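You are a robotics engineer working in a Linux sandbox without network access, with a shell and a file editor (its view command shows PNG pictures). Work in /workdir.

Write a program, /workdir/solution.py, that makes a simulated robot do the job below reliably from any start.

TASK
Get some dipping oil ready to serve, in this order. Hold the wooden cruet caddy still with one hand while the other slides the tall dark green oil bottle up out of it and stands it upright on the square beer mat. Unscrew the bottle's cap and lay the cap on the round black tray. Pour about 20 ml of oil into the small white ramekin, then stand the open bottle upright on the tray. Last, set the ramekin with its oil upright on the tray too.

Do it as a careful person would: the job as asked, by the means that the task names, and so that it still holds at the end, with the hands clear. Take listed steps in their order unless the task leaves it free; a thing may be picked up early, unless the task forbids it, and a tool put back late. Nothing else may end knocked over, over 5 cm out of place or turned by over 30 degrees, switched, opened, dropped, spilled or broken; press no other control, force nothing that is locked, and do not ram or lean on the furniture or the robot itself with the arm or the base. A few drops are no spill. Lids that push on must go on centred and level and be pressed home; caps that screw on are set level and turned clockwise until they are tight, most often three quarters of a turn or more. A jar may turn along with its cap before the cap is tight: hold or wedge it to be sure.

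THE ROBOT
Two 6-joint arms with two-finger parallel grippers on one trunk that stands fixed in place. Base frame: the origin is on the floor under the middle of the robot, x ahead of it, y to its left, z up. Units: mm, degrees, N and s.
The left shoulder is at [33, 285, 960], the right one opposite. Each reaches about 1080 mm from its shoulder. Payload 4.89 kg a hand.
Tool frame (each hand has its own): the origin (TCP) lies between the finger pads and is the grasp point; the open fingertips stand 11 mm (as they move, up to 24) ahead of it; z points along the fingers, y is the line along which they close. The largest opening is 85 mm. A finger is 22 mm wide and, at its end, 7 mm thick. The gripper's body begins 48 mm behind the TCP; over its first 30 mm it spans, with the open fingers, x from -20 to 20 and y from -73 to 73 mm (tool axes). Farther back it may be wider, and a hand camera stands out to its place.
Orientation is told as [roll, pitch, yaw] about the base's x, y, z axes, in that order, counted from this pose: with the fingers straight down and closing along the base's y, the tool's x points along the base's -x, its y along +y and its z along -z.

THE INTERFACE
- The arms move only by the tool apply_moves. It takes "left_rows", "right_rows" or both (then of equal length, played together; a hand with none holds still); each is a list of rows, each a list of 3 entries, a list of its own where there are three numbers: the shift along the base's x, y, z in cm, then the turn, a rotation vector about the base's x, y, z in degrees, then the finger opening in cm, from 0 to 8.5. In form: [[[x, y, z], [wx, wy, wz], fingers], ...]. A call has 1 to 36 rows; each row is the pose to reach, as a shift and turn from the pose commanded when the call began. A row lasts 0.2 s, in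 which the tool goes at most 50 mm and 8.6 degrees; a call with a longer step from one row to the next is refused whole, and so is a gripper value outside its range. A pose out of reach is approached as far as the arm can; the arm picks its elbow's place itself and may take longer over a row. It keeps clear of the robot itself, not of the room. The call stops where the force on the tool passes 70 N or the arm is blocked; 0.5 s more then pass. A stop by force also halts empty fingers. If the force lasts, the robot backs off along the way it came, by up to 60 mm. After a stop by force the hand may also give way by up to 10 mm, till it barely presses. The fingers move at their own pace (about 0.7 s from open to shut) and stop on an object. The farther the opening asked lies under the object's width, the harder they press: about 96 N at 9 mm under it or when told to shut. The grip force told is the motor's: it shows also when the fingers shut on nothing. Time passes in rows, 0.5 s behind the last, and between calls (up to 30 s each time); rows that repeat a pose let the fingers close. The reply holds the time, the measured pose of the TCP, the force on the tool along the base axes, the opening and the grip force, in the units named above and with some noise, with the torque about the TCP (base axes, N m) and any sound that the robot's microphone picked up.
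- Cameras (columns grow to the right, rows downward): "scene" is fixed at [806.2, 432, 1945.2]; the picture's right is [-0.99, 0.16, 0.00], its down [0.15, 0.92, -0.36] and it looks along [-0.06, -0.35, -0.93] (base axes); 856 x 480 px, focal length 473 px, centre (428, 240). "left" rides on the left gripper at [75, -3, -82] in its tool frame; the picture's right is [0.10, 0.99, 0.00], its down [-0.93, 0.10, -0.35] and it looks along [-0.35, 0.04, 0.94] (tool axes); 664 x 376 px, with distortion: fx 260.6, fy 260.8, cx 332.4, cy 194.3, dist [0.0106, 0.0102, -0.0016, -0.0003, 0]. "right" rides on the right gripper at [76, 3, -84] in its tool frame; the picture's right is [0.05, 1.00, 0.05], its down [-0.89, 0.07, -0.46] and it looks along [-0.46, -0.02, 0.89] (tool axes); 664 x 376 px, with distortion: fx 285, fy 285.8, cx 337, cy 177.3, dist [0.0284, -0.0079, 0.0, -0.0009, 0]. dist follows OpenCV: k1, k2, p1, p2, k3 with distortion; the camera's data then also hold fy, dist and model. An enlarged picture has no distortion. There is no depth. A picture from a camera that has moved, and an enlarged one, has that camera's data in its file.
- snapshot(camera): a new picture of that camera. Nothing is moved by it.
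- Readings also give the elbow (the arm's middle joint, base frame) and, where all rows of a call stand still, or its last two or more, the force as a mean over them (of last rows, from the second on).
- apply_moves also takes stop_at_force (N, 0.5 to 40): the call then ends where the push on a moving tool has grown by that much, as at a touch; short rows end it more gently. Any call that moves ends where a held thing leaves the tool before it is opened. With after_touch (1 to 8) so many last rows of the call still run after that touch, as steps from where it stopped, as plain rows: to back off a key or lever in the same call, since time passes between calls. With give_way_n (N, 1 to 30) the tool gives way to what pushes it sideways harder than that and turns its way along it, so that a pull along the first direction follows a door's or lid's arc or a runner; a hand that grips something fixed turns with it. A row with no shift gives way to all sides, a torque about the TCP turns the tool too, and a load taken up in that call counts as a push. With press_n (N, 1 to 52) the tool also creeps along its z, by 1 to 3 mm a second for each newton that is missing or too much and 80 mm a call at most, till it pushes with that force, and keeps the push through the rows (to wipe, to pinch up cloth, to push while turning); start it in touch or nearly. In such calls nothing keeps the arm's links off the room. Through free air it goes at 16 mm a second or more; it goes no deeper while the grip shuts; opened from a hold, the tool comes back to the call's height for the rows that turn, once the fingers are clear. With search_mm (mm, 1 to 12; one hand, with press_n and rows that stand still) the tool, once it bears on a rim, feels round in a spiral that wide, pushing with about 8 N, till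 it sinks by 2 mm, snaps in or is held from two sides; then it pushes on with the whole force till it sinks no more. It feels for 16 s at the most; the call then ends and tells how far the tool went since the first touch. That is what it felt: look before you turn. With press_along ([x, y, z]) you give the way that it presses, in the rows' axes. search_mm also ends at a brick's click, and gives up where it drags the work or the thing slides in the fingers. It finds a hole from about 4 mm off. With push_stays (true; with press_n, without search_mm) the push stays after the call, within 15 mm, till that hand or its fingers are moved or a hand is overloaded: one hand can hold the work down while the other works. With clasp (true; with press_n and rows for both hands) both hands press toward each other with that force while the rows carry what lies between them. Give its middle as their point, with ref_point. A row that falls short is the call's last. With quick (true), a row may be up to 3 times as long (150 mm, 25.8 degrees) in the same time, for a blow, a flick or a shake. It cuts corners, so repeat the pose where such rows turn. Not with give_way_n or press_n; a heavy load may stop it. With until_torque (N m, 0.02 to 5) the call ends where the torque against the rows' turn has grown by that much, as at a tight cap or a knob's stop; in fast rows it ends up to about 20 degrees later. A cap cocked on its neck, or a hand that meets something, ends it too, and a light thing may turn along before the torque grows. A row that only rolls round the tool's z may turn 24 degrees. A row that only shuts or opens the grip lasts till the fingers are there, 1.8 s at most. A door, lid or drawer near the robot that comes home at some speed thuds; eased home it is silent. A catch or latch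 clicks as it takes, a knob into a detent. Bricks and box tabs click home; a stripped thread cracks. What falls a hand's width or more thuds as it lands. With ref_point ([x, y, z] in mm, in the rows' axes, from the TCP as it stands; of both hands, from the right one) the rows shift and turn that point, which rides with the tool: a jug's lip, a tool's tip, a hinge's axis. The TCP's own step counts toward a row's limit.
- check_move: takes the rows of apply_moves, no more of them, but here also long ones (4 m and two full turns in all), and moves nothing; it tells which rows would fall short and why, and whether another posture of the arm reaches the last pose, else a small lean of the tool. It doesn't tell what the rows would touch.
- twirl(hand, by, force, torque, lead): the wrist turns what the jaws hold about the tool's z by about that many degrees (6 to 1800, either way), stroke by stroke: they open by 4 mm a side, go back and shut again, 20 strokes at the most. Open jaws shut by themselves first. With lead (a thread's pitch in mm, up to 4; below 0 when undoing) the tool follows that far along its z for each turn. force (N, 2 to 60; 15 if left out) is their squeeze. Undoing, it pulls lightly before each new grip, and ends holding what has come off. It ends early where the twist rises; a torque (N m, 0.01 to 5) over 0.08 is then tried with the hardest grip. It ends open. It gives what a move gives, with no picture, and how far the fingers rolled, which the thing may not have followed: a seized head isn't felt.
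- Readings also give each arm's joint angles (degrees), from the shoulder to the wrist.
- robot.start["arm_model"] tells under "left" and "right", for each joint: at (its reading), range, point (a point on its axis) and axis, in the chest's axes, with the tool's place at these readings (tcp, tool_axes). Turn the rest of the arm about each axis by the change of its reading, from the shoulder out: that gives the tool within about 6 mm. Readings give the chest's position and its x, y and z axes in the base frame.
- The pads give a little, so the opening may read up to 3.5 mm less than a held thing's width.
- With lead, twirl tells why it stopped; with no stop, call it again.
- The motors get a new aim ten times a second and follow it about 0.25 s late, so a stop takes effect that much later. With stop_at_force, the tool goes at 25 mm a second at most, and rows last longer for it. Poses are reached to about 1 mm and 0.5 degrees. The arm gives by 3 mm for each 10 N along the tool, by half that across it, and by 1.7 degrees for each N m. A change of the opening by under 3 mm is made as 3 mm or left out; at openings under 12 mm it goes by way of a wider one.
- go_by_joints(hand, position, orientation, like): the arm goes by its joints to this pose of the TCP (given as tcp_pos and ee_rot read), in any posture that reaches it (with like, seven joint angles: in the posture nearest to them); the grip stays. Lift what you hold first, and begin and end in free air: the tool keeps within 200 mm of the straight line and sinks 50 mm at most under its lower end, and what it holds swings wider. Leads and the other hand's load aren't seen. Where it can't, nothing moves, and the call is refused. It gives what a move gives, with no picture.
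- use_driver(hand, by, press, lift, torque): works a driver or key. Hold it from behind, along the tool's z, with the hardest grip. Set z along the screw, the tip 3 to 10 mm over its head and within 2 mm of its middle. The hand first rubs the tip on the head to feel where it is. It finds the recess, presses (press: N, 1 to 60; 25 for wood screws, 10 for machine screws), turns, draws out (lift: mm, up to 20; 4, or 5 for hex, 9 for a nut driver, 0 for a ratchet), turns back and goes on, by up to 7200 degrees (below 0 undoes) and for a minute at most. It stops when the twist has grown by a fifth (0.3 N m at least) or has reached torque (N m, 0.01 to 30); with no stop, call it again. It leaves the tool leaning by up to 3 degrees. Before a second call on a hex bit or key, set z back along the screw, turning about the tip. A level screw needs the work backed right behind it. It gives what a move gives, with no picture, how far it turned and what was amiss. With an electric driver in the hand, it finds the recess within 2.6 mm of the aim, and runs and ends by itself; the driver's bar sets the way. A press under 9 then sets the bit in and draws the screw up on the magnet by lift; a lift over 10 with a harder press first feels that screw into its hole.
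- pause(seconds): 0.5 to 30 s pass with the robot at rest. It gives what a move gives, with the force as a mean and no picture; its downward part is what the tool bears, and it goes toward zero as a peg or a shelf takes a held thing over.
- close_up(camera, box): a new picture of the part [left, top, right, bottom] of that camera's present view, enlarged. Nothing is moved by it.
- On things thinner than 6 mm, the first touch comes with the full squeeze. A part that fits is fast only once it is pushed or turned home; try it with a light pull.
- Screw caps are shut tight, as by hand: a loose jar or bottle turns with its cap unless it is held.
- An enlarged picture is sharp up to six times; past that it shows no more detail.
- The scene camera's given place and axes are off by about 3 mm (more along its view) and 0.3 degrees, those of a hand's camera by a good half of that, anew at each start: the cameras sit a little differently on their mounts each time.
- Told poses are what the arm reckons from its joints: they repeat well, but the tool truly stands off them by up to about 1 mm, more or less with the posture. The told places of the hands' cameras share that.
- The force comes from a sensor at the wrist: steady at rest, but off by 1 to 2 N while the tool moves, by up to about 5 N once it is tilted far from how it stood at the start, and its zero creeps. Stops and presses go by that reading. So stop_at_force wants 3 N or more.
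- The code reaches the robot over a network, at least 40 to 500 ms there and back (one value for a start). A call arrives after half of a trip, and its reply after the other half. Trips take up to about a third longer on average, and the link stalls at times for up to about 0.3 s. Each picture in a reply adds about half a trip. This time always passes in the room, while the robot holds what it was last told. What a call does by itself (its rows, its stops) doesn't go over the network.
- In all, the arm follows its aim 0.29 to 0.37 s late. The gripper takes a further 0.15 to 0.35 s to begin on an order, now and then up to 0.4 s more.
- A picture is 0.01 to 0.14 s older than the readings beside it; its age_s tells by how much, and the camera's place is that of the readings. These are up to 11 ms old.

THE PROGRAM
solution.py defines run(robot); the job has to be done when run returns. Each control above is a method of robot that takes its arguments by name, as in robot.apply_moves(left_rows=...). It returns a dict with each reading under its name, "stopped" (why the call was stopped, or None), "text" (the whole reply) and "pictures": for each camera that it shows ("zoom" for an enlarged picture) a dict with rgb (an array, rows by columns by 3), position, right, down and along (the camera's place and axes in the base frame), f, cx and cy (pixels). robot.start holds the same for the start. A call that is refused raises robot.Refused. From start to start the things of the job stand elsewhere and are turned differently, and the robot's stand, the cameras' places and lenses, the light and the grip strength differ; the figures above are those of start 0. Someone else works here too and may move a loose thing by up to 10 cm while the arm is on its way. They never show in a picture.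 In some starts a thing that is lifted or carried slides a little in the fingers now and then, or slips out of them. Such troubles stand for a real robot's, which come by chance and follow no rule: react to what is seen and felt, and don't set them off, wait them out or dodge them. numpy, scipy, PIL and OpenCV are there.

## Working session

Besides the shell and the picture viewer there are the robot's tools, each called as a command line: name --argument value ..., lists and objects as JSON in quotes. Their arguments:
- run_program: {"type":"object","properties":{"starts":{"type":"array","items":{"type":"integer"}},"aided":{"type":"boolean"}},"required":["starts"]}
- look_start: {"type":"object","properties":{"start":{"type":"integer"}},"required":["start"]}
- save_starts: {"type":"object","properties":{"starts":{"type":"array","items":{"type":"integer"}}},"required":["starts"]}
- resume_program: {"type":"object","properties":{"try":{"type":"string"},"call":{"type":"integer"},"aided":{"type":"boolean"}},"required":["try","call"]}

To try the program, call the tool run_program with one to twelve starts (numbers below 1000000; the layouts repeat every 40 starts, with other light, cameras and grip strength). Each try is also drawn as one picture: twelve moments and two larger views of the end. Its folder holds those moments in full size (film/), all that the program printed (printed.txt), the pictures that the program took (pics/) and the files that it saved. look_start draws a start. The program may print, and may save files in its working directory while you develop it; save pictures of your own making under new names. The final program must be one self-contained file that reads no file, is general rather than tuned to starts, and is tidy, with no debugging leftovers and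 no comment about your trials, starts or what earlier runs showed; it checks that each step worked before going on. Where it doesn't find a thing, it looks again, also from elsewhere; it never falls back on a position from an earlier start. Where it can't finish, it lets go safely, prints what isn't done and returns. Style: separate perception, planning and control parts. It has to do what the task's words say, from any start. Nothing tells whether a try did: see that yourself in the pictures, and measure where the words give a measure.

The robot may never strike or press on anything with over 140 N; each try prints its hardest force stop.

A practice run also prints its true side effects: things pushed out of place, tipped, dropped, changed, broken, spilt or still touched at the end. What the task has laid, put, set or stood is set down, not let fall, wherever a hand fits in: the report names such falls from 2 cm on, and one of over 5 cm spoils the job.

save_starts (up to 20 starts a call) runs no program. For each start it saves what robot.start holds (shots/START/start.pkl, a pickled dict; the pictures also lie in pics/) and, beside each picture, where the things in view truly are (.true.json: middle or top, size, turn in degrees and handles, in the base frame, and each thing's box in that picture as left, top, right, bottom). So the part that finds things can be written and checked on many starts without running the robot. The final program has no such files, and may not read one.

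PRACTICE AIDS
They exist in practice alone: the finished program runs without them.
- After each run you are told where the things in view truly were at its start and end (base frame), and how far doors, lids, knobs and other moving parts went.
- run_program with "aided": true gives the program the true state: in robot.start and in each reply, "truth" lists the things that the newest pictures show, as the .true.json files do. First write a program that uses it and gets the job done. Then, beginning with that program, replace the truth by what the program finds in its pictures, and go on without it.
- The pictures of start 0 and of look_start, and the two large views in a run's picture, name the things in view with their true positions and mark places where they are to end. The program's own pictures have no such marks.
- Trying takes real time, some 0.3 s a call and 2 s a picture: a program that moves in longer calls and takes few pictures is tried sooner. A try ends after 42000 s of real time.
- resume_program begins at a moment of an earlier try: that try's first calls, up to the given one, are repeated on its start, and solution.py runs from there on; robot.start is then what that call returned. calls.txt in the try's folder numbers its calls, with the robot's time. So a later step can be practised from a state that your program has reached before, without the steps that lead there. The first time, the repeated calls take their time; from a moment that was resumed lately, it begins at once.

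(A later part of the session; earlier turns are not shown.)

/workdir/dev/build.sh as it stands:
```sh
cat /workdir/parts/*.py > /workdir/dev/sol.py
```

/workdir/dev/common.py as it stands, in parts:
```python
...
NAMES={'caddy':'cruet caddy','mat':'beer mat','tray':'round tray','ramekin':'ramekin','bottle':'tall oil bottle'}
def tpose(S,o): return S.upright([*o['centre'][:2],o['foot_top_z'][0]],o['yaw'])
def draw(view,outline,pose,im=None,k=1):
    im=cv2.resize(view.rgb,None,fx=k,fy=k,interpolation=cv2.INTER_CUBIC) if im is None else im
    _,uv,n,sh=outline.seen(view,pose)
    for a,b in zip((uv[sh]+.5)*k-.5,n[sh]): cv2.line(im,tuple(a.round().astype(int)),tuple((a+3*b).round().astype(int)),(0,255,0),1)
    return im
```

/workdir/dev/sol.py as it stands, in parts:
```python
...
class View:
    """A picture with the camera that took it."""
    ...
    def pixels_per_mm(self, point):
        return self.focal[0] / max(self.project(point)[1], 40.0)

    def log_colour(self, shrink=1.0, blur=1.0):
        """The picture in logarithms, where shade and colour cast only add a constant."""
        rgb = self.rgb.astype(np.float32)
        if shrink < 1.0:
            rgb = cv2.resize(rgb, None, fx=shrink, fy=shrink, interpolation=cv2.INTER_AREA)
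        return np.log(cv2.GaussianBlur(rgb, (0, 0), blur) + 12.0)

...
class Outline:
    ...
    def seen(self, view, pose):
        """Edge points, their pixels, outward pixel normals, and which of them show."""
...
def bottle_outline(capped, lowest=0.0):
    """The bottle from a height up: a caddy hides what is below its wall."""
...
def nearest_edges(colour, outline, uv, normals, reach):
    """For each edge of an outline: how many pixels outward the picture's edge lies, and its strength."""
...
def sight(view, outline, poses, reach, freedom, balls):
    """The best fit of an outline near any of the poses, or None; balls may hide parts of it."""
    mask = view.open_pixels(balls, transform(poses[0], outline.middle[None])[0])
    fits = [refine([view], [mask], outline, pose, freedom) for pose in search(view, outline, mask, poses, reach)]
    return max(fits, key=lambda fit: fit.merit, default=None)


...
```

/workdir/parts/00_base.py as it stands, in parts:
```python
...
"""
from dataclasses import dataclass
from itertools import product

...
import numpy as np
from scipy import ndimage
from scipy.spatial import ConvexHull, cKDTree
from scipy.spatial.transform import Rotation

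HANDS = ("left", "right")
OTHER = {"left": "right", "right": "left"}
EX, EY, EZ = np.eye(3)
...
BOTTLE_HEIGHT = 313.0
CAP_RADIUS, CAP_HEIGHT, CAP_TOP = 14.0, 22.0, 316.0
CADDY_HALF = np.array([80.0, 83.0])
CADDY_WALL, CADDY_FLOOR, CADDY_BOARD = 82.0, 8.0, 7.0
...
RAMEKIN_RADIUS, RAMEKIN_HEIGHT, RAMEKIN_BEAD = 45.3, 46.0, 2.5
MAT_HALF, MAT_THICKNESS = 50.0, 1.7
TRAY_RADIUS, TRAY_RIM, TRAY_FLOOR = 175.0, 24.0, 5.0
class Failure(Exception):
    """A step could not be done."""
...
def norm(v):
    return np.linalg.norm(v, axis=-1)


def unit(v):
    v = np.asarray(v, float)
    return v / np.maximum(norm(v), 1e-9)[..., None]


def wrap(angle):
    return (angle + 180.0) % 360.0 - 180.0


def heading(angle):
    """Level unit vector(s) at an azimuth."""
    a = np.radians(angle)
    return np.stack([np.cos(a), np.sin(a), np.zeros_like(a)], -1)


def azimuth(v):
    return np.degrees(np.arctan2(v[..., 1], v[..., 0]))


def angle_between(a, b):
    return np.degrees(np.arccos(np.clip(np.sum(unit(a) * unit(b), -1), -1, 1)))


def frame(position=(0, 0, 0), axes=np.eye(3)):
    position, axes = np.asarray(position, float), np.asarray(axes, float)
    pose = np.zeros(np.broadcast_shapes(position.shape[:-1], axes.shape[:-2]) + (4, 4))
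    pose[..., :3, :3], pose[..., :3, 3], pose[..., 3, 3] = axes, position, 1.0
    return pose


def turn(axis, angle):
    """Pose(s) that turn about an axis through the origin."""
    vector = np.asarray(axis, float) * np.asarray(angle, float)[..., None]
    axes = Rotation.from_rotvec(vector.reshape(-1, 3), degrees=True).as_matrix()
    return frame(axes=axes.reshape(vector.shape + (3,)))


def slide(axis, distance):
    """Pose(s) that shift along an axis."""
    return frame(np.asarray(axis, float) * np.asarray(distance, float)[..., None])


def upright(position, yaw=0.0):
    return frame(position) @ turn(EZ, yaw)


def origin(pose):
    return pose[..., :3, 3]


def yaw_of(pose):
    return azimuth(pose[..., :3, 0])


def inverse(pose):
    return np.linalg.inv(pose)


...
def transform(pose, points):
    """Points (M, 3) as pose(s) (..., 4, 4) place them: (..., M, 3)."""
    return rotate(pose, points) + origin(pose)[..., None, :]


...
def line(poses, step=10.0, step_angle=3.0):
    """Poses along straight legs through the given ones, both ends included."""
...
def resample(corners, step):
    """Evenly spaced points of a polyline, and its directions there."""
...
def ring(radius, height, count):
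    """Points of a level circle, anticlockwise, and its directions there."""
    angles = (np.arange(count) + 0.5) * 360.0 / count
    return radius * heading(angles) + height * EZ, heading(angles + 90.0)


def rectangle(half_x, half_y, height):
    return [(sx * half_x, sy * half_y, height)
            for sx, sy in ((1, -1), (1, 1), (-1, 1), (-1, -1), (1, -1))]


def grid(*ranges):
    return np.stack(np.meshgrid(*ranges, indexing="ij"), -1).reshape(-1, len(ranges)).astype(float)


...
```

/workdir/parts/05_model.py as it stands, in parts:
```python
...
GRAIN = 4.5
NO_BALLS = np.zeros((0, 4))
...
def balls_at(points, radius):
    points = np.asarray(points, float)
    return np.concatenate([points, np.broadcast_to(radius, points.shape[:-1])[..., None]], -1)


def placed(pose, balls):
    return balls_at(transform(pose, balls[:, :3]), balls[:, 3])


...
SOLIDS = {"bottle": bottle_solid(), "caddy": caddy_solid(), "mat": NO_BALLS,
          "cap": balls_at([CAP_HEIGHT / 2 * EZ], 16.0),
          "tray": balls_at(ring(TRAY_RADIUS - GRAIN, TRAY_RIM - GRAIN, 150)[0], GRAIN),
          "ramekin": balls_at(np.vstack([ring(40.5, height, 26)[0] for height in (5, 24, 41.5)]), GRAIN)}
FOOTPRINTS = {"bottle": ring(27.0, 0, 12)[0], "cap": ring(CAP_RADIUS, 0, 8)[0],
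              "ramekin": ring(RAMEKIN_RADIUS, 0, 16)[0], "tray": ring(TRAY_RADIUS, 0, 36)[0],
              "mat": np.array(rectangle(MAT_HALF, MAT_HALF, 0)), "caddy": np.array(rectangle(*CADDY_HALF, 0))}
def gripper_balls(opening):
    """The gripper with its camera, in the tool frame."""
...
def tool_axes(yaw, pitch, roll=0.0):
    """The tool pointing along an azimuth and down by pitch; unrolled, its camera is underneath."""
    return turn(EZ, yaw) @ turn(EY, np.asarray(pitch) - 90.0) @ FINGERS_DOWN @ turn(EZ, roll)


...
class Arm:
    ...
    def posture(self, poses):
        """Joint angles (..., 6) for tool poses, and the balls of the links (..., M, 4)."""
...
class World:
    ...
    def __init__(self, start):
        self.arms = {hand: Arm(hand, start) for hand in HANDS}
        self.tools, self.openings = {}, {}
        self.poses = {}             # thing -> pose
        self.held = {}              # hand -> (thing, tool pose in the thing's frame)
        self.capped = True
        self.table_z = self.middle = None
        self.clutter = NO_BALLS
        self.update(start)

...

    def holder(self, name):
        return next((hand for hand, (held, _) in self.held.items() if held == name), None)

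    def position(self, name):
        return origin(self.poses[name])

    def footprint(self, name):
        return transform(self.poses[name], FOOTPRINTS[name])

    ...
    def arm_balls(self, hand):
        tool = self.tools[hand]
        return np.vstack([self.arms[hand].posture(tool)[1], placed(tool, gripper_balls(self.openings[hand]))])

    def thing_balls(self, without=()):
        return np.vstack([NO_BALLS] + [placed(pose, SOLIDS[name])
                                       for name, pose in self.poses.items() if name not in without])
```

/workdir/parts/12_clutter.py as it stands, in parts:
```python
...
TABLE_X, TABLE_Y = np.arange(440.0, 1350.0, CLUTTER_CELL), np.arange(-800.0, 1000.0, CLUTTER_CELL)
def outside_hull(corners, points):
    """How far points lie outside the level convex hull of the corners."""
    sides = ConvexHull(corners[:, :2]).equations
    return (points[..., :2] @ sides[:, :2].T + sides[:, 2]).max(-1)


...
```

View /tmp/a.png

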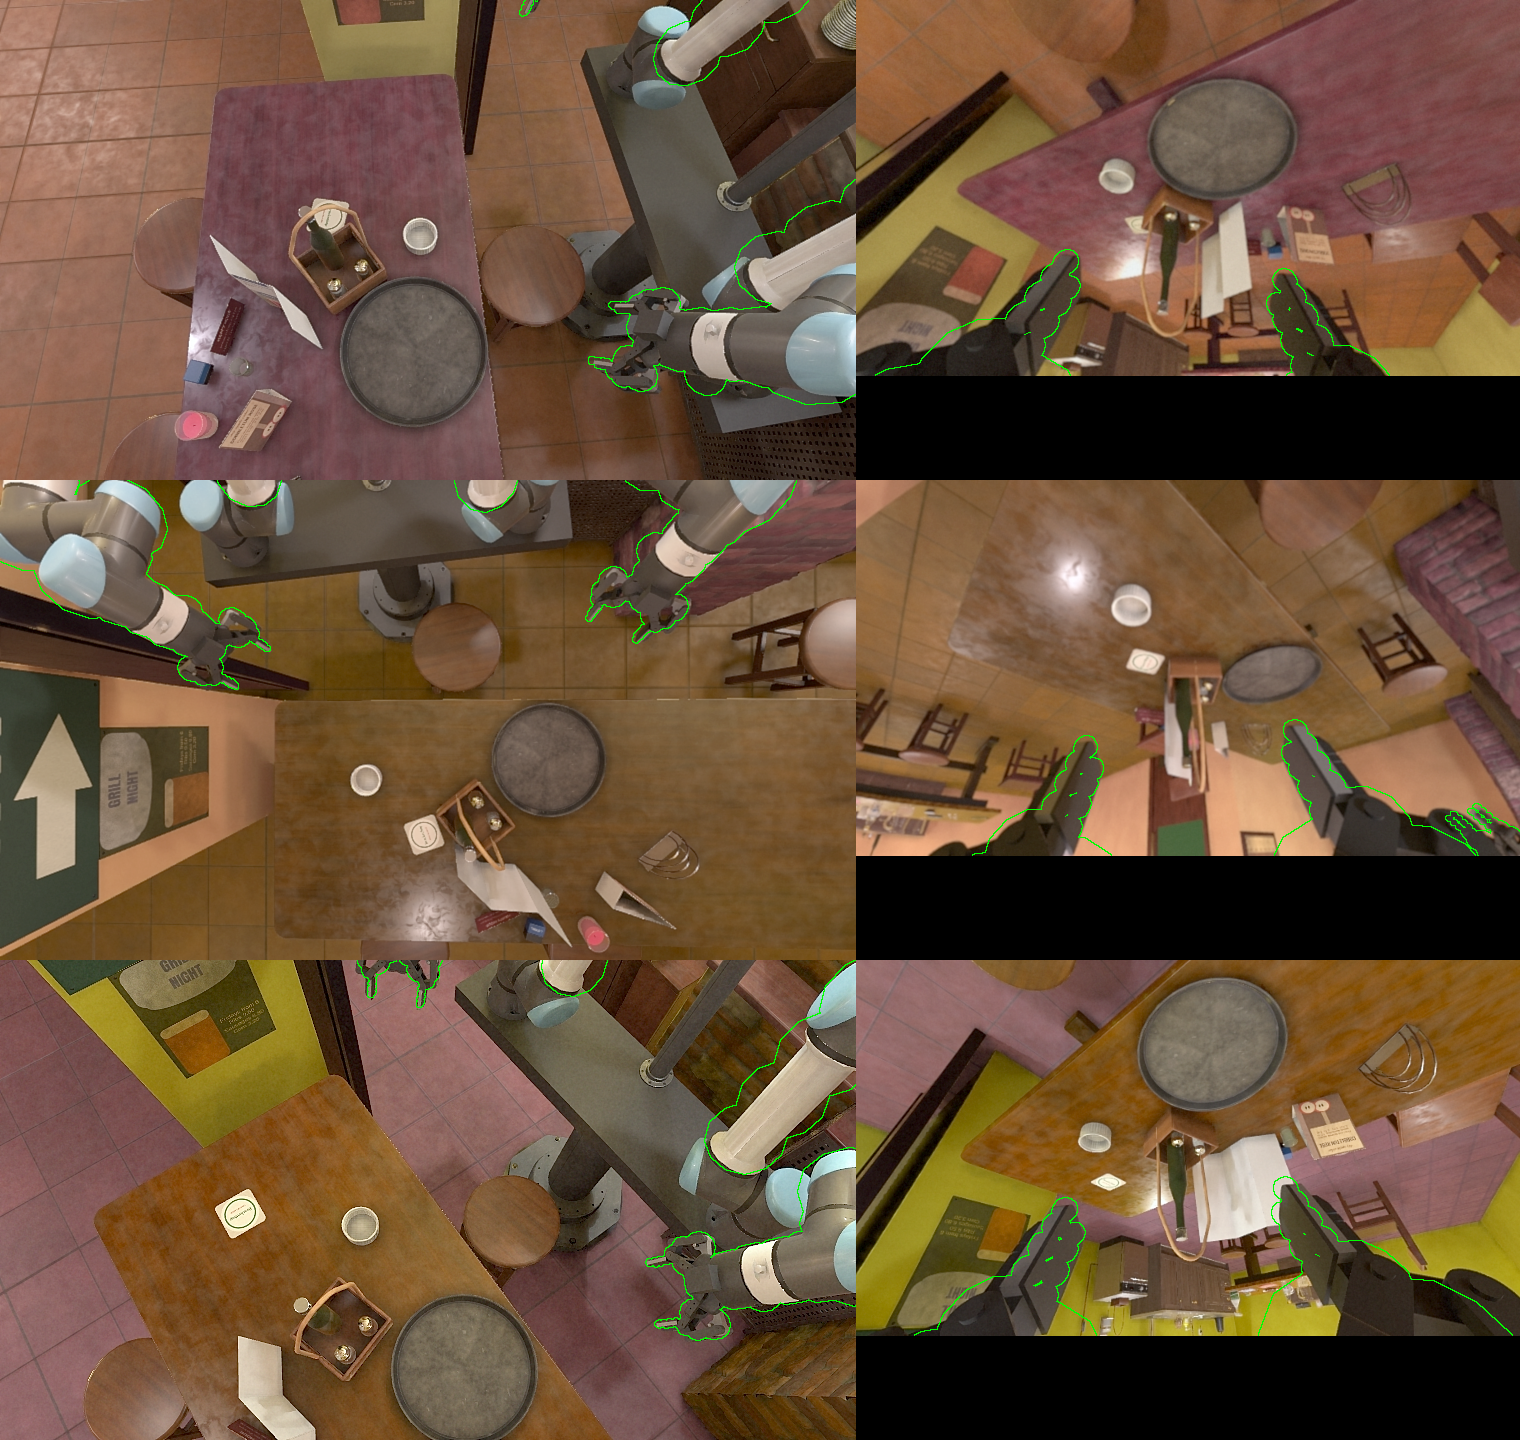

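```bash
cd /workdir && cat > parts/20_plan.py <<'E'
# =============================================================================
# Planning
# =============================================================================

FAR = 45.0                  # clearances are not told apart beyond this
LEAST_CLEARANCE, ROUTE_CLEARANCE, ARM_GAP, LINK_PADDING = 2.0, 22.0, 16.0, 6.0
ROOM_START, ROOM_HALF_WIDTH = 350.0, 700.0     # ahead of the robot the arms stay this near the work
LIFT = 36.0


class Space:
    """The room as one arm has to move in it; others are the balls of the other arm."""

    def __init__(self, world, hand, without=(), others=None):
        if others is None:
            others = world.arm_balls(OTHER[hand]) if OTHER[hand] in world.held else NO_BALLS
        load = world.held.get(hand, ())[:1]
        balls = np.vstack([world.thing_balls((*without, *load)), world.clutter, others + (0, 0, 0, ARM_GAP)])
        fine = balls[:, 3] <= GRAIN
        self.fine, self.coarse = cKDTree(balls[fine, :3]), balls[~fine]
        self.world, self.hand, self.arm = world, hand, world.arms[hand]

    def distance(self, balls):
        """The gap between each of the balls and the nearest obstacle on the table."""
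        points, radii = balls[..., :3].reshape(-1, 3), balls[..., 3].ravel()
        gaps = self.fine.query(points, distance_upper_bound=FAR + 55.0)[0] - GRAIN
        for first in range(0, len(points) if len(self.coarse) else 0, 4000):
            part = slice(first, first + 4000)
            gaps[part] = np.minimum(gaps[part], (cdist(points[part], self.coarse[:, :3]) - self.coarse[:, 3]).min(1))
        return np.minimum(gaps - radii, FAR).reshape(balls.shape[:-1])

    def sweep(self, poses, gear):
        """The balls of the arm and its gear at tool poses."""
        return np.concatenate([self.arm.posture(poses)[1] + (0, 0, 0, LINK_PADDING), placed(poses, gear)], -2)

    def clearance(self, poses, gear):
        balls = self.sweep(poses, gear)
        x, y, z, radius = np.moveaxis(balls, -1, 0)
        inside = np.minimum(z - self.world.table_z - 3.0, ROOM_HALF_WIDTH - np.abs(y - self.world.middle[1]))
        return np.minimum(self.distance(balls), np.maximum(inside, ROOM_START - x) - radius).min(-1)

    def leeway(self, paths):
        """The least leeway of the joints along paths (..., N, 4, 4); below zero where they jump."""
        angles = self.arm.posture(paths)[0]
        jump = np.abs(np.diff(angles, axis=-2)).max((-1, -2), initial=0.0)
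        return np.where(jump < 30.0, self.arm.leeway(angles).min(-1), -1.0)

    def rate(self, paths, gear, merits=0.0):
        """Adds to the merits of paths (K, N, 4, 4) for room and ease; -inf if they cannot be followed."""
        leeway = self.leeway(paths)
        merits = np.where(leeway > 0, merits + np.interp(leeway, (0, 12, 45), (0, 9, 15)), -np.inf)
        alive = np.isfinite(merits)
        if alive.any():
            room = self.clearance(paths[alive], gear).min(-1)
            merits[alive] += np.where(room > LEAST_CLEARANCE, np.interp(room, (0, 12, FAR), (0, 24, 36)), -np.inf)
        return merits

    def route(self, start, goal, gear):
        """A clear path of tool poses, by a lazily checked roadmap; a load keeps the lean of both ends."""
        ends = np.array([start, goal])
        end_room = self.clearance(ends, gear) - 2.5
        end_leeway = min(self.leeway(ends[:, None]).min() - 0.5, 0.0)

        def clear(poses):
            apart = norm(origin(poses)[:, None] - origin(ends))
            return self.clearance(poses, gear) >= np.minimum((end_room + 0.12 * apart).min(-1), ROUTE_CLEARANCE)

        def passable(a, b):
            path = line([a, b], 14.0, 4.0)
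            return self.leeway(path) > max(end_leeway, -0.99) and clear(path[2::5]).all() and clear(path).all()

        if passable(start, goal):
            return ends
        chance, direct = np.random.default_rng(0), line(ends)
        for count, scatter in ((120, 90.0), (300, 150.0), (700, 200.0)):
            vias = direct[chance.integers(-len(direct) // 4, len(direct) * 5 // 4, count).clip(0, len(direct) - 1)]
            shifts = chance.normal(0, scatter, (count, 3)) * chance.uniform(0.3, 1.2, (count, 1))
            shifts[:, 2] = np.abs(shifts[:, 2])
            vias = frame(origin(vias) + shifts, (turn(EZ, chance.normal(0, scatter / 8, count)) @ vias)[:, :3, :3])
            vias = vias[(self.leeway(vias[:, None]) > 5.0) & (origin(vias)[:, 0] > ROOM_START)]
            nodes = np.concatenate([ends, vias[clear(vias)]])
            marks = transform(nodes, np.array([0 * EZ, -200.0 * EZ, 100.0 * EX])).reshape(len(nodes), -1)
            costs, checked = cdist(marks, marks) ** 1.15 + 120.0, set()
            for _ in range(count * 2):
                before = dijkstra(costs, indices=0, return_predecessors=True)[1]
                if before[1] < 0:
                    break
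                chain = [1]
                while chain[0]:
                    chain.insert(0, before[chain[0]])
                for leg in zip(chain[:-1], chain[1:]):
                    if leg not in checked and not passable(*nodes[list(leg)]):
                        costs[leg] = costs[leg[::-1]] = np.inf
                        break
                    checked.add(leg)
                else:
                    return nodes[chain]
        raise Failure(f"the {self.hand} hand finds no clear way")


@dataclass
class Grip:
    """A way to hold a thing: the tool's pose in the thing's frame, and the fingers open and shut."""
    thing: str
    pose: np.ndarray
    opening: float
    width: float
    reach: float = 65.0     # length of the straight way in

    @property
    def gear(self):
        return np.vstack([gripper_balls(self.width), placed(inverse(self.pose), SOLIDS[self.thing])])


def pinch(point, yaw, pitch, depth):
    """The tool pose that has a point between its pads, depth ahead of the TCP."""
    return frame(point) @ tool_axes(yaw, pitch) @ slide(EZ, -depth)


NECK_GRIPS = [Grip("bottle", pinch(height * EZ, 0, pitch, 8), 46.0, 22.0)
              for height, pitch in product((238, 255, 270), (20, 30))]
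BODY_GRIPS = [Grip("bottle", pinch(120 * EZ, 0, 25, 3), 85.0, 54.0, 75.0)]
RIM_GRIPS = [Grip("ramekin", pinch((0, 42.0 * side, RAMEKIN_HEIGHT - 8), 0, pitch, 14), 32.0, 8.0, 50.0)
             for side, pitch in product((1, -1), (44, 55, 72))]
CAP_GRIP = Grip("cap", pinch(CAP_HEIGHT * EZ, 0, 90, 4), 54.0, 28.0, 50.0)
CADDY_GRIPS = ([Grip("caddy", pinch((0, 80.0 * side, height), yaw, pitch, 12), 34.0, 9.0, 55.0)
                for side, height, pitch, yaw in product((1, -1), (125, 170, 220), (22, 38), range(0, 360, 12))]
               + [Grip("caddy", pinch(point, azimuth(way * along), pitch, 12), 28.0, CADDY_BOARD, 45.0)
                  for point, along in zip(*resample(rectangle(*(CADDY_HALF - CADDY_BOARD / 2), CADDY_WALL - 12), 52.0))
                  for way, pitch in product((1, -1), (40, 60))])


@dataclass
class Stance:
    """How a hand takes a thing or sets it down: the path begins at the grip and lifts the thing clear."""
    merit: float
    hand: str
    grip: Grip
    path: np.ndarray

    @property
    def way_in(self):
        return way_in(self.path[0], self.grip.reach)

    @property
    def place(self):
        return self.path[0] @ inverse(self.grip.pose)

    def moved(self, change):
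        return Stance(self.merit, self.hand, self.grip, change @ self.path)

    def sweep(self, space):
        return np.vstack([*space.sweep(self.way_in[::2], gripper_balls(self.grip.opening)),
                          *space.sweep(line(self.path, 30.0, 8.0), self.grip.gear)])


def way_in(poses, reach):
    return poses[..., None, :, :] @ slide(EZ, np.linspace(-reach, 0.0, 7))


def best(options, wanted):
    """The option with the highest merit."""
    choice = max(options, key=lambda option: option.merit, default=None)
    if choice is None:
        raise Failure("no way was found to " + wanted)
    return choice


def ranked(options):
    return sorted(options, key=lambda option: -option.merit)


def stances(space, grip, positions, step=10.0):
    """All ways to hold a round thing that stands upright at one of the positions."""
    poses = (frame(np.reshape(positions, (-1, 1, 3))) @ turn(EZ, np.arange(-150.0, 150.1, step)) @ grip.pose)
    poses = poses.reshape(-1, 4, 4)
    poses = poses[space.leeway(poses[:, None]) > 0]
    lifts = slide(EZ, (0.0, LIFT)) @ poses[:, None]
    merits = space.rate(lifts[:, 1:], grip.gear, space.rate(way_in(poses, grip.reach)[:, ::2], gripper_balls(grip.opening)))
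    return [Stance(merit / 2, space.hand, grip, lift) for merit, lift in zip(merits, lifts) if np.isfinite(merit)]


def carrying(world, hand, grips, positions):
    """Ways to take a thing from where it is with a grip that can also set it down at one of the positions."""
    name = grips[0].thing
    space, options = Space(world, hand, [name]), []
    for grip in grips:
        takes = stances(space, grip, world.position(name), 5.0)
        ends = stances(space, grip, positions, 20.0) if takes else []
        if ends:
            end = max(stance.merit for stance in ends)
            options += [Stance(min(take.merit, end) + 0.2 * take.merit, hand, grip, take.path) for take in takes]
    return options


def extractions(world, hand):
    """Ways to draw the bottle out of the caddy: straight up, or leaning to pass under the handle."""
    space, foot = Space(world, hand, ["bottle"]), world.position("bottle")
    through = world.poses["caddy"][:3, 0]
    yaws, options = np.arange(-120.0, 120.1, 5.0), []
    for grip in NECK_GRIPS:
        ends = stances(space, grip, mat_spots(world))
        poses = upright(foot, yaws) @ grip.pose
        merits = space.rate(way_in(poses, grip.reach), gripper_balls(grip.opening))
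        alive = np.isfinite(merits) & bool(ends)
        free_part = SOLIDS["bottle"][SOLIDS["bottle"][:, 2] > 130.0]
        gear = np.vstack([gripper_balls(grip.width), placed(inverse(grip.pose), free_part)])
        for lean, away in ((0, -heading(yaws[alive])), (0, -through), (13, through), (18, through)):
            tip = frame(foot + 8.0 * EZ) @ turn(np.cross(EZ, through), lean) @ frame(-foot)
            rise = line([np.eye(4), tip, slide(EZ, 98.0) @ tip]) @ poses[alive, None]
            leave = frame(np.linspace(10.0, 90.0, 9)[:, None] * away[..., None, :]) @ rise[:, -1:]
            rated = space.rate(leave, grip.gear, space.rate(rise, gear, merits[alive]))
            options += [Stance((merit + max(end.merit for end in ends)) / 4 - 0.3 * lean, hand, grip, path)
                        for merit, path in zip(rated, np.concatenate([rise, leave], 1)) if np.isfinite(merit)]
    return options


def caddy_holds(world, hand, others):
    space = Space(world, hand, ["caddy"], others)
    poses = world.poses["caddy"] @ np.array([grip.pose for grip in CADDY_GRIPS])
    fingers = gripper_balls(CADDY_GRIPS[0].opening)
    paths = way_in(poses, CADDY_GRIPS[0].reach)[:, ::3]
    merits = Space(world, hand, others=NO_BALLS).rate(paths, fingers)
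    merits = space.rate(paths[:, -1:], fingers, merits)
    return [Stance(merit / 2, hand, grip, pose[None])
            for merit, grip, pose in zip(merits, CADDY_GRIPS, poses) if np.isfinite(merit)]


def plan_caddy_hold(world):
    """The hold on the caddy that leaves the other hand the best way to bring the bottle to the mat."""
    options = []
    for hand in HANDS:
        space, tried = Space(world, hand, ["bottle"]), []
        for take in ranked(extractions(world, hand)):
            wrist = origin(take.path[0] @ slide(EZ, -200.0))
            if len(tried) < 4 and all(norm(wrist - other) > 45.0 for other in tried):
                tried.append(wrist)
                end = best(stances(space, take.grip, mat_spots(world)), "reach the mat")
                for hold in caddy_holds(world, OTHER[hand], np.vstack([take.sweep(space), end.sweep(space)])):
                    options.append(Stance(hold.merit + 2 * take.merit, hold.hand, hold.grip, hold.path))
    return best(options, "hold the caddy and draw out the bottle")


def vacant(world, name, positions, gap, support=None):
    """The positions at which a thing would keep a gap from the other things."""
    radius, keep = norm(FOOTPRINTS[name]).max(), np.ones(len(positions), bool)
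    for other in set(world.poses) - {name, support}:
        keep &= outside_hull(world.footprint(other), positions) > radius + gap
    return positions[keep & (cKDTree(world.clutter[:, :2]).query(positions[:, :2])[0] > radius + gap)]


def mat_spots(world):
    return world.position("mat")[None] + MAT_THICKNESS * EZ


def tray_room(world, name):
    """How far from the tray's middle a thing may be, standing on its flat floor."""
    return TRAY_RADIUS * norm(world.poses["tray"][:3, 0]) - norm(FOOTPRINTS[name]).max() - 16.0


def tray_spots(world, name):
    room = tray_room(world, name) - 22.0
    positions = np.vstack([ring(room, TRAY_FLOOR, 18)[0], ring(room / 2, TRAY_FLOOR, 7)[0]]) + world.position("tray")
    return vacant(world, name, positions, 22.0, "tray")


def table_spots(world, name):
    """Free places between the things, where there certainly is table."""
    positions = grid(TABLE_X[::5], TABLE_Y[::5], [world.table_z])
    positions = positions[outside_hull(world.table, positions) < -norm(FOOTPRINTS[name]).max()]
    return vacant(world, name, positions, 25.0)


def tray_hand(world):
    return min(HANDS, key=lambda hand: norm(world.position("tray") - world.arms[hand].base))


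def plan_tray_place(world, hand, grip):
    """Where to set a thing on the tray so that there is still a way to set down the ramekin."""
    options, tried = [], []
    for stance in ranked(stances(Space(world, hand), grip, tray_spots(world, grip.thing))):
        if grip.thing == "ramekin":
            return stance
        if len(tried) < 6 and all(norm(origin(stance.place) - other) > 60.0 for other in tried):
            tried.append(origin(stance.place))
            later = world.imagine(grip.thing, stance.place)
            space, spots = Space(later, tray_hand(world), ["ramekin"]), tray_spots(later, "ramekin")
            merits = sorted(end.merit for rim in RIM_GRIPS[1::3] for end in stances(space, rim, spots, 30.0))
            if merits:
                options.append(Stance(stance.merit + sum(merits[-20:]) / 20, hand, grip, stance.path))
    return best(options, f"set the {grip.thing} on the tray")


def plan_relay(world, hand, grip, grips):
    """Where to set a thing down on the table for the other hand to take it with one of the grips."""
    options = []
    giver, taker = Space(world, hand), Space(world, OTHER[hand], [grip.thing], NO_BALLS)
    spots = table_spots(world, grip.thing)
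    stretch = np.max([norm(spots - arm.base) for arm in world.arms.values()], 0)
    for spot in spots[np.argsort(stretch)[:24]]:
        takes = [take.merit for other in grips for take in stances(taker, other, spot, 20.0)]
        options += [Stance(min(give.merit, max(takes)) + 0.2 * give.merit, hand, grip, give.path)
                    for give in stances(giver, grip, spot) if takes]
    return best(options, f"pass on the {grip.thing}")


def over_cap(bottle, yaw):
    """The tool pose(s) that grip the cap of a bottle."""
    return bottle @ upright((CAP_TOP - CAP_HEIGHT) * EZ, yaw - yaw_of(bottle)) @ CAP_GRIP.pose


def cap_stances(space, bottle):
    """Ways to take hold of the cap with room for the wrist to go round."""
    poses = over_cap(bottle, np.arange(-180.0, 180.0, 10.0))
    pose = poses[np.abs(space.arm.posture(poses)[0][:, 5]).argmin()]
    gear = np.vstack(placed(turn(EZ, np.arange(0.0, 360.0, 45.0)), gripper_balls(CAP_GRIP.opening)))
    merit = space.rate(way_in(pose, CAP_GRIP.reach)[None, ::6], gear)[0]
    return [Stance(merit, space.hand, CAP_GRIP, way_in(pose, LIFT)[::-6])] if np.isfinite(merit) else []


def plan_unscrewing(world, hand, grip):
    """Where to hold the bottle, just over the table, for the other hand to reach its cap from above."""
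    holder, opener = Space(world, hand), Space(world, OTHER[hand], ["bottle"], NO_BALLS)
    spots = grid(TABLE_X[::4], TABLE_Y[::4], [world.table_z + 30.0])
    stretch = norm((spots - opener.arm.base)[:, :2])
    spots = vacant(world, "bottle", spots[(stretch > 600.0) & (stretch < 800.0)], 15.0, "mat")
    costs = 0.15 * np.maximum(outside_hull(world.table, spots) + 20.0, 0) + 0.02 * norm(spots - holder.arm.base)
    options = []
    for index in np.argsort(costs):
        if len(options) < 10 and cap_stances(opener, frame(spots[index])):
            poses = upright(spots[index], np.arange(-120.0, 120.1, 10.0)) @ grip.pose
            merits = holder.rate(poses[:, None], grip.gear) - costs[index]
            if np.isfinite(merits.max()):
                pose = poses[merits.argmax()]
                beside = Space(world, OTHER[hand], ["bottle"], holder.sweep(pose, gripper_balls(grip.width)))
                options += [Stance(merits.max() + stance.merit, hand, grip, pose[None])
                            for stance in cap_stances(beside, frame(spots[index]))]
    return best(options, "bring the cap within reach")


POUR_TILTS = np.arange(40.0, 105.0, 4.0)


@dataclass
class Pouring:
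    """A way to pour: the tool keeps a yaw and a pitch, and rolls to one side."""
    merit: float
    hand: str
    yaw: float
    pitch: float
    side: int

    def poses(self, world, tilts):
        """Tool poses that lean the bottle by these angles with its mouth low over the ramekin."""
        bottle = inverse(world.held[self.hand][1])
        rolls = self.side * np.arange(0.0, 171.0, 2.0)
        leans = angle_between((tool_axes(self.yaw, self.pitch, rolls) @ bottle)[:, :3, 2], EZ)
        tools = tool_axes(self.yaw, self.pitch, np.interp(tilts, leans, rolls))
        along = (tools @ bottle)[..., :3, 2]
        rise, run = along[..., 2], norm(along[..., :2])
        height = np.maximum(RAMEKIN_HEIGHT + 32.0, TRAY_RIM + 10.0 + 27.0 * run + BOTTLE_HEIGHT * rise)
        mouth = world.position("ramekin") + height[..., None] * EZ - 9.0 * unit(along * (1, 1, 0))
        return frame(mouth - origin(tools @ bottle) - BOTTLE_HEIGHT * along) @ tools


def viewpoints(space, target, distances, elevations, width):
    """Tool poses from which the hand's camera has a clear sight of a target, with their merits."""
    distance, elevation, yaw = grid(distances, elevations, np.arange(-170.0, 180.0, 10.0)).T
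    eyes = target + distance[:, None] * -tool_axes(yaw, elevation)[:, :3, 2]
    axes = tool_axes(yaw, elevation + 10.0)
    poses = frame(eyes - origin(axes @ space.arm.mount)) @ axes
    merits = space.rate(poses[:, None], gripper_balls(85.0), np.where(origin(poses)[:, 0] > ROOM_START, 0.0, -np.inf))
    alive, share = np.isfinite(merits), np.linspace(0.03, 0.9, 30)
    rays = balls_at(target + share[:, None] * (eyes[alive, None] - target), width * (1 - share))
    merits[alive] += np.where(space.distance(rays).min(-1) > 0, -0.04 * distance[alive], -np.inf)
    return poses, merits


def plan_watch(world, pouring):
    """The pose, with its merit, from which the free hand best sees the oil rise in the ramekin."""
    poses = pouring.poses(world, POUR_TILTS[::2])
    sweep = Space(world, pouring.hand).sweep(poses, world.gear(pouring.hand))
    target = world.position("ramekin") + 8.0 * EZ
    watcher = OTHER[pouring.hand]
    sight_space = Space(world, watcher, ["ramekin", "bottle"], np.vstack(sweep[5:8]))
    views, merits = viewpoints(sight_space, target, (240, 330, 440, 580, 740), (40, 48, 56), 26.0)
    merits = Space(world, watcher, ["bottle"], np.vstack(sweep)).rate(views[:, None], gripper_balls(85.0), merits)
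    body = origin(poses[6] @ inverse(world.held[pouring.hand][1])) - target
    merits += 0.3 * np.minimum(np.abs(wrap(azimuth(origin(views) - target) - azimuth(body))), 70.0)
    return views[merits.argmax()], merits.max()


def plan_pouring(world, hand):
    ways = [Pouring(0.0, hand, *way) for way in product(range(-130, 131, 10), (25, 35, 45, 55), (1, -1))]
    paths = np.array([way.poses(world, POUR_TILTS) for way in ways])
    merits, options = Space(world, hand, ["ramekin"]).rate(paths, world.gear(hand)), []
    for index in np.argsort(-merits)[:np.isfinite(merits).sum()]:
        way = ways[index]
        if sum(np.isfinite(option.merit) for option in options) < 5 and not any(
                way.side == other.side and abs(way.yaw - other.yaw) < 15 for other in options):
            way.merit = merits[index] + 0.4 * plan_watch(world, way)[1]
            options.append(way)
    return best([way for way in options if np.isfinite(way.merit)], "pour into the ramekin")


def plan_lookout(world, hand, others):
    """A pose back from the table, out of the other arm's way, from which the hand overlooks the work."""
    side = -world.arms[hand].sign
    positions = grid((420, 500), world.middle[1] + side * np.arange(140.0, 600.0, 60.0),
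                     world.table_z + np.array([480.0, 600.0]))
    poses = frame(positions) @ tool_axes(azimuth(world.middle + 100.0 * EX - positions), 62.0)
    usual = np.array([500.0, 0.6 * world.middle[1] + side * 330.0, world.table_z + 480.0])
    merits = 8.0 * (norm(positions - origin(world.tools[hand])) < 10.0) - 0.03 * norm(positions - usual)
    merits = Space(world, hand, others=others + (0, 0, 0, 25.0)).rate(poses[:, None], gripper_balls(85.0), merits)
    if not np.isfinite(merits.max()):
        raise Failure(f"the {hand} hand finds no place to wait")
    return poses[merits.argmax()]


E
python - <<'E'
import re
p='/workdir/parts/00_base.py';s=open(p).read()
s=s.replace("from dataclasses import dataclass\n","from copy import copy\nfrom dataclasses import dataclass, replace\n").replace("from scipy import ndimage\nfrom scipy.spatial import ConvexHull, cKDTree\n","from scipy.sparse.csgraph import dijkstra\nfrom scipy.spatial import ConvexHull, cKDTree\nfrom scipy.spatial.distance import cdist\n")
open(p,'w').write(s)
p='/workdir/parts/05_model.py';s=open(p).read()
s=s.replace("        self.table_z = self.middle = None\n","        self.table_z = None\n        self.table = None           # points known to lie on the table\n        self.middle = None          # of the things, as they stood at first\n")
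s=s.replace('''    def holder(self, name):''','''    def imagine(self, name, pose):
        """The world as it would be with a thing set down and both hands free."""
        later = copy(self)
        later.poses, later.held = {**self.poses, name: pose}, {}
        return later

    def holder(self, name):''')
open(p,'w').write(s)
E
tail -c 50 parts/12_clutter.py | od -c | tail -3; printf '\n\n' >> parts/12_clutter.py; tail -c 20 parts/00_base.py | od -c; sed -n 1,200p runs/007_start7/printed.txt | cut -c1-260 | head -70
```

```text
0000040       r   e   t   u   r   n       h   e   i   g   h   t   s  \n
0000060  \n  \n
0000062
0000000   l   e   n   (   s   i   d   e   )   )   ,       s   i   d   e
0000020   ]  \n  \n  \n
0000024
108.1 right None [688.2, -98.5, 851.5] [1.0, -0.7, -5.6] [-0.03, -0.02, 0.16] 52.8 77.7 [14, 56, 0, 113, 245, 83, 56] {}
110.5 left None [739.2, -140.7, 1059.4] [0.5, -0.2, 0.0] [0.03, 0.1, -0.02] 85.2 0.0 [29, 45, 0, 46, 110, 85, -15] {}
113.0 right None [687.9, -88.8, 844.6] [1.0, -0.3, -5.9] [-0.03, -0.07, 0.1] 52.8 77.5 [14, 58, 0, 111, 247, 83, 61] {}
tilt 60 0.0
114.8 right None [689.1, -84.1, 837.3] [1.2, -0.4, -5.8] [-0.03, -0.08, 0.12] 52.8 78.2 [14, 60, 0, 109, 249, 82, 65] {}
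tilt 64 1.4792899408284024e-05
116.7 right None [688.3, -77.9, 830.5] [1.2, -0.3, -5.9] [-0.04, -0.07, 0.14] 52.8 77.9 [15, 62, 0, 108, 251, 81, 68] {}
tilt 68 5.9171597633136094e-05
118.5 right None [687.9, -74.5, 825.4] [0.9, -0.6, -5.9] [-0.03, -0.1, 0.14] 52.8 77.6 [15, 64, 0, 107, 253, 82, 71] {}
tilt 71 8.875739644970414e-05
120.3 right None [688.2, -71.0, 824.0] [1.3, -0.9, -5.8] [-0.02, -0.09, 0.18] 52.8 77.8 [15, 65, 0, 106, 254, 82, 75] {}
tilt 74 4.437869822485207e-05
122.2 right None [689.1, -69.1, 825.7] [1.3, -0.7, -5.9] [-0.01, -0.09, 0.16] 52.8 77.6 [15, 65, 0, 105, 255, 80, 76] {}
tilt 76 0.0
124.0 right None [688.7, -67.9, 825.6] [1.3, -0.7, -6.3] [0.02, -0.15, 0.17] 52.8 77.6 [16, 66, 0, 104, 255, 81, 78] {}
tilt 78 7.396449704142012e-05
125.9 right None [688.1, -66.6, 826.3] [1.5, -0.6, -5.9] [0.01, -0.11, 0.15] 52.8 77.3 [16, 66, 0, 104, 256, 81, 80] {}
tilt 80 0.0
127.7 right None [688.6, -66.2, 826.3] [1.7, -0.8, -6.2] [0.01, -0.13, 0.21] 52.8 78.0 [16, 67, 0, 104, 257, 81, 81] {}
tilt 81 8.875739644970414e-05
129.6 right None [687.9, -65.4, 826.5] [1.5, -0.5, -6.0] [0.01, -0.12, 0.15] 52.8 77.7 [16, 67, 0, 104, 257, 81, 82] {}
tilt 82 0.0
131.4 right None [688.9, -65.4, 827.6] [1.4, -0.6, -6.1] [0.02, -0.13, 0.18] 52.8 77.7 [16, 67, 0, 103, 257, 81, 83] {}
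tilt 83 4.437869822485207e-05
133.2 right None [688.6, -64.2, 826.9] [1.2, -0.6, -5.7] [0.0, -0.08, 0.15] 52.8 77.7 [16, 67, 0, 103, 258, 80, 84] {}
tilt 84 0.0
135.0 right None [687.8, -64.1, 827.3] [1.1, -0.8, -6.2] [0.03, -0.16, 0.17] 52.8 77.8 [16, 68, 0, 103, 258, 81, 85] {}
tilt 85 7.396449704142012e-05
136.9 right None [689.0, -64.7, 826.9] [1.3, -0.6, -5.9] [0.01, -0.09, 0.15] 52.8 77.9 [16, 68, 0, 103, 258, 80, 86] {}
tilt 86 0.0
138.8 right None [688.4, -63.0, 827.2] [1.6, -0.7, -5.9] [0.02, -0.11, 0.17] 52.8 78.1 [16, 68, 0, 102, 259, 80, 87] {}
tilt 87 5.9171597633136094e-05
140.6 right None [688.2, -64.2, 827.7] [1.1, -1.0, -5.9] [0.03, -0.11, 0.19] 52.8 77.8 [16, 68, 0, 102, 260, 81, 88] {}
tilt 88 0.0
142.4 right None [688.5, -63.2, 826.6] [1.4, -0.8, -6.1] [0.04, -0.14, 0.2] 52.8 77.2 [16, 68, 0, 102, 260, 80, 89] {}
tilt 89 0.0
144.2 right None [688.1, -63.7, 827.7] [1.4, -1.0, -5.6] [0.01, -0.07, 0.21] 52.8 77.9 [16, 69, 0, 102, 260, 81, 90] {}
tilt 90 2.9585798816568047e-05
146.1 right None [688.7, -63.1, 828.0] [1.4, -0.5, -5.8] [0.04, -0.1, 0.15] 52.8 77.9 [16, 69, 0, 101, 261, 80, 91] {}
tilt 91 7.396449704142012e-05
147.9 right None [688.2, -63.6, 826.9] [1.3, -0.6, -5.9] [0.04, -0.12, 0.19] 52.8 77.3 [16, 69, 0, 101, 261, 81, 92] {}
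tilt 92 0.0
149.8 right None [688.1, -63.7, 827.7] [1.3, -0.5, -5.7] [0.04, -0.1, 0.15] 52.8 78.0 [16, 70, 0, 101, 262, 81, 92] {}
tilt 93 5.9171597633136094e-05
151.6 right None [688.5, -64.0, 826.6] [1.4, -1.0, -5.7] [0.06, -0.1, 0.21] 52.8 77.4 [16, 70, 0, 100, 262, 80, 94] {}
tilt 94 0.044097633136094674
154.7 0.04485207100591716
158.8 0.04508875739644971
163.9 0.04519230769230769
170.1 0.04505917159763314
177.2 0.043698224852071005
[{'name': 'tall oil bottle', 'centre': [690.0, -98.0, 823.0], 'size': [54.0, 54.0, 313.0], 'yaw': 170.0, 'tilt': 94, 'foot_top_z': [777.0, 870.0]}, {'name': 'ramekin', 'centre': [689.0, -264.0, 764.0], 'size': [90.0, 88.0, 46.0], 'yaw': -139.0, 'tilt': 0, 'foo
```

```bash
cd /workdir && python - <<'E'
p='/workdir/parts/12_clutter.py';s=open(p).read().rstrip()+"\n\n\n";open(p,'w').write(s)
E
sh dev/build.sh; cat > dev/t5.py <<'E'
import sys,time;sys.path.insert(0,'/workdir/dev')
from common import *
import sol as S
np.set_printoptions(linewidth=220,precision=1,suppress=True)
O=S.bottle_outline(True,110);G=[];ims=[]
for s in [0,4,9,11,13,15,18,24,34,36,38,39]:
    d,T=load(s);o=pickle.load(open(f'runs/010_start{s}/out.pkl','rb'));tp=tpose(S,T[NAMES['bottle']]);cp=tpose(S,T['cruet caddy']);line=f'{s:2d}'
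    for c in ('scene','left','right'):
        v=S.View(c,o[c,'cruet caddy']);poses=S.frame(S.origin(cp)+[0,0,8])[None]
        f=S.sight(v,O,poses,60,'xyz',S.placed(cp,S.SOLIDS['caddy'][S.SOLIDS['caddy'][:,2]>100]))
        e=S.origin(f.pose)-S.origin(tp);r=S.unit(S.origin(tp)+O.middle-v.eye)
        line+=f' | lat {S.norm(e-(e@r)*r):4.1f} dep {e@r:5.1f} m {f.match:.2f} vis {f.in_sight:.2f}'
        sc=v.pixels_per_mm(S.origin(f.pose)+O.middle);col=v.log_colour(blur=max(.7,.4*sc))
        _,uv,nn,sh=O.seen(v,f.pose);g,st=S.nearest_edges(col,O,uv,nn,3*sc);G.append(np.where(sh&(st>.01),g/sc,np.nan))
        if s in(4,13,11,36):
            im=draw(v,O,f.pose);h,w,_=im.shape;ims.append(cv2.resize(im[:,w//2-h//2:w//2+h//2],(400,400)))
    print(line)
print(np.nanmedian(np.array(G),0))
cv2.imwrite('/tmp/a.png',np.hstack([np.vstack(ims[i*3:i*3+3]) for i in range(4)])[...,::-1])
E
python dev/t5.py
```

```text
 0 | lat  5.2 dep   1.8 m 0.62 vis 0.79 | lat  3.9 dep  21.6 m 0.94 vis 1.00 | lat  6.4 dep -15.8 m 0.97 vis 1.00
 4 | lat 137.9 dep -26.3 m 0.48 vis 1.00 | lat  4.5 dep  26.1 m 0.95 vis 1.00 | lat  5.3 dep  21.8 m 0.98 vis 1.00
 9 | lat  4.0 dep   4.3 m 0.71 vis 1.00 | lat  3.9 dep  13.8 m 0.91 vis 1.00 | lat  1.4 dep  -0.6 m 0.91 vis 1.00
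11 | lat  7.3 dep   7.6 m 1.00 vis 1.00 | lat  5.4 dep  30.8 m 0.98 vis 1.00 | lat  4.0 dep  -8.1 m 0.94 vis 0.73
13 | lat 118.1 dep  -8.4 m 0.83 vis 1.00 | lat  5.1 dep  25.9 m 0.98 vis 1.00 | lat  1.7 dep -19.3 m 0.94 vis 1.00
15 | lat  2.4 dep  21.7 m 0.73 vis 0.79 | lat  8.0 dep  43.3 m 0.92 vis 1.00 | lat  1.0 dep -15.9 m 0.98 vis 1.00
18 | lat  5.8 dep  21.0 m 0.76 vis 1.00 | lat  8.5 dep  32.5 m 1.00 vis 0.88 | lat  3.1 dep -11.8 m 0.97 vis 1.00
24 | lat 110.3 dep -17.5 m 0.83 vis 1.00 | lat  4.9 dep  14.2 m 0.91 vis 1.00 | lat  6.8 dep  33.6 m 0.75 vis 0.97
34 | lat  1.5 dep   7.6 m 0.71 vis 0.88 | lat  1.1 dep  19.2 m 0.97 vis 1.00 | lat  5.1 dep  -4.5 m 0.97 vis 1.00
36 | lat  3.2 dep  13.7 m 1.00 vis 1.00 | lat  2.4 dep  20.6 m 0.97 vis 1.00 | lat  3.8 dep   8.4 m 0.93 vis 0.88
38 | lat 117.6 dep  -2.1 m 0.67 vis 1.00 | lat  4.3 dep  12.0 m 0.98 vis 1.00 | lat  3.5 dep  20.2 m 0.95 vis 1.00
39 | lat  5.5 dep  -1.6 m 1.00 vis 1.00 | lat  0.1 dep   7.2 m 0.95 vis 0.95 | lat  4.6 dep  -7.2 m 0.95 vis 1.00
[-0.4 -0.1  0.  -0.  -0.4  0.2 -0.1  0.  -0.1  0.  -0.  -0.2 -0.1 -0.2 -0.1 -0.2 -0.2 -0.  -0.3 -0.1 -0.3 -0.3 -0.5 -0.1  0.1  0.2 -0.  -0.2 -0.4  0.1 -0.  -0.1  0.  -0.  -0.2 -0.2  0.  -0.1 -0.2  0.1  0.  -0.1  0.2
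  0.3  0.2  0.2  0.2  0.1  0.2  0.2  0.2  0.5  0.5  0.2  0.4  0.2 -0.   0.   0.   0.2  0.1  0.   0.1  0.3  0.3  0.4]
```

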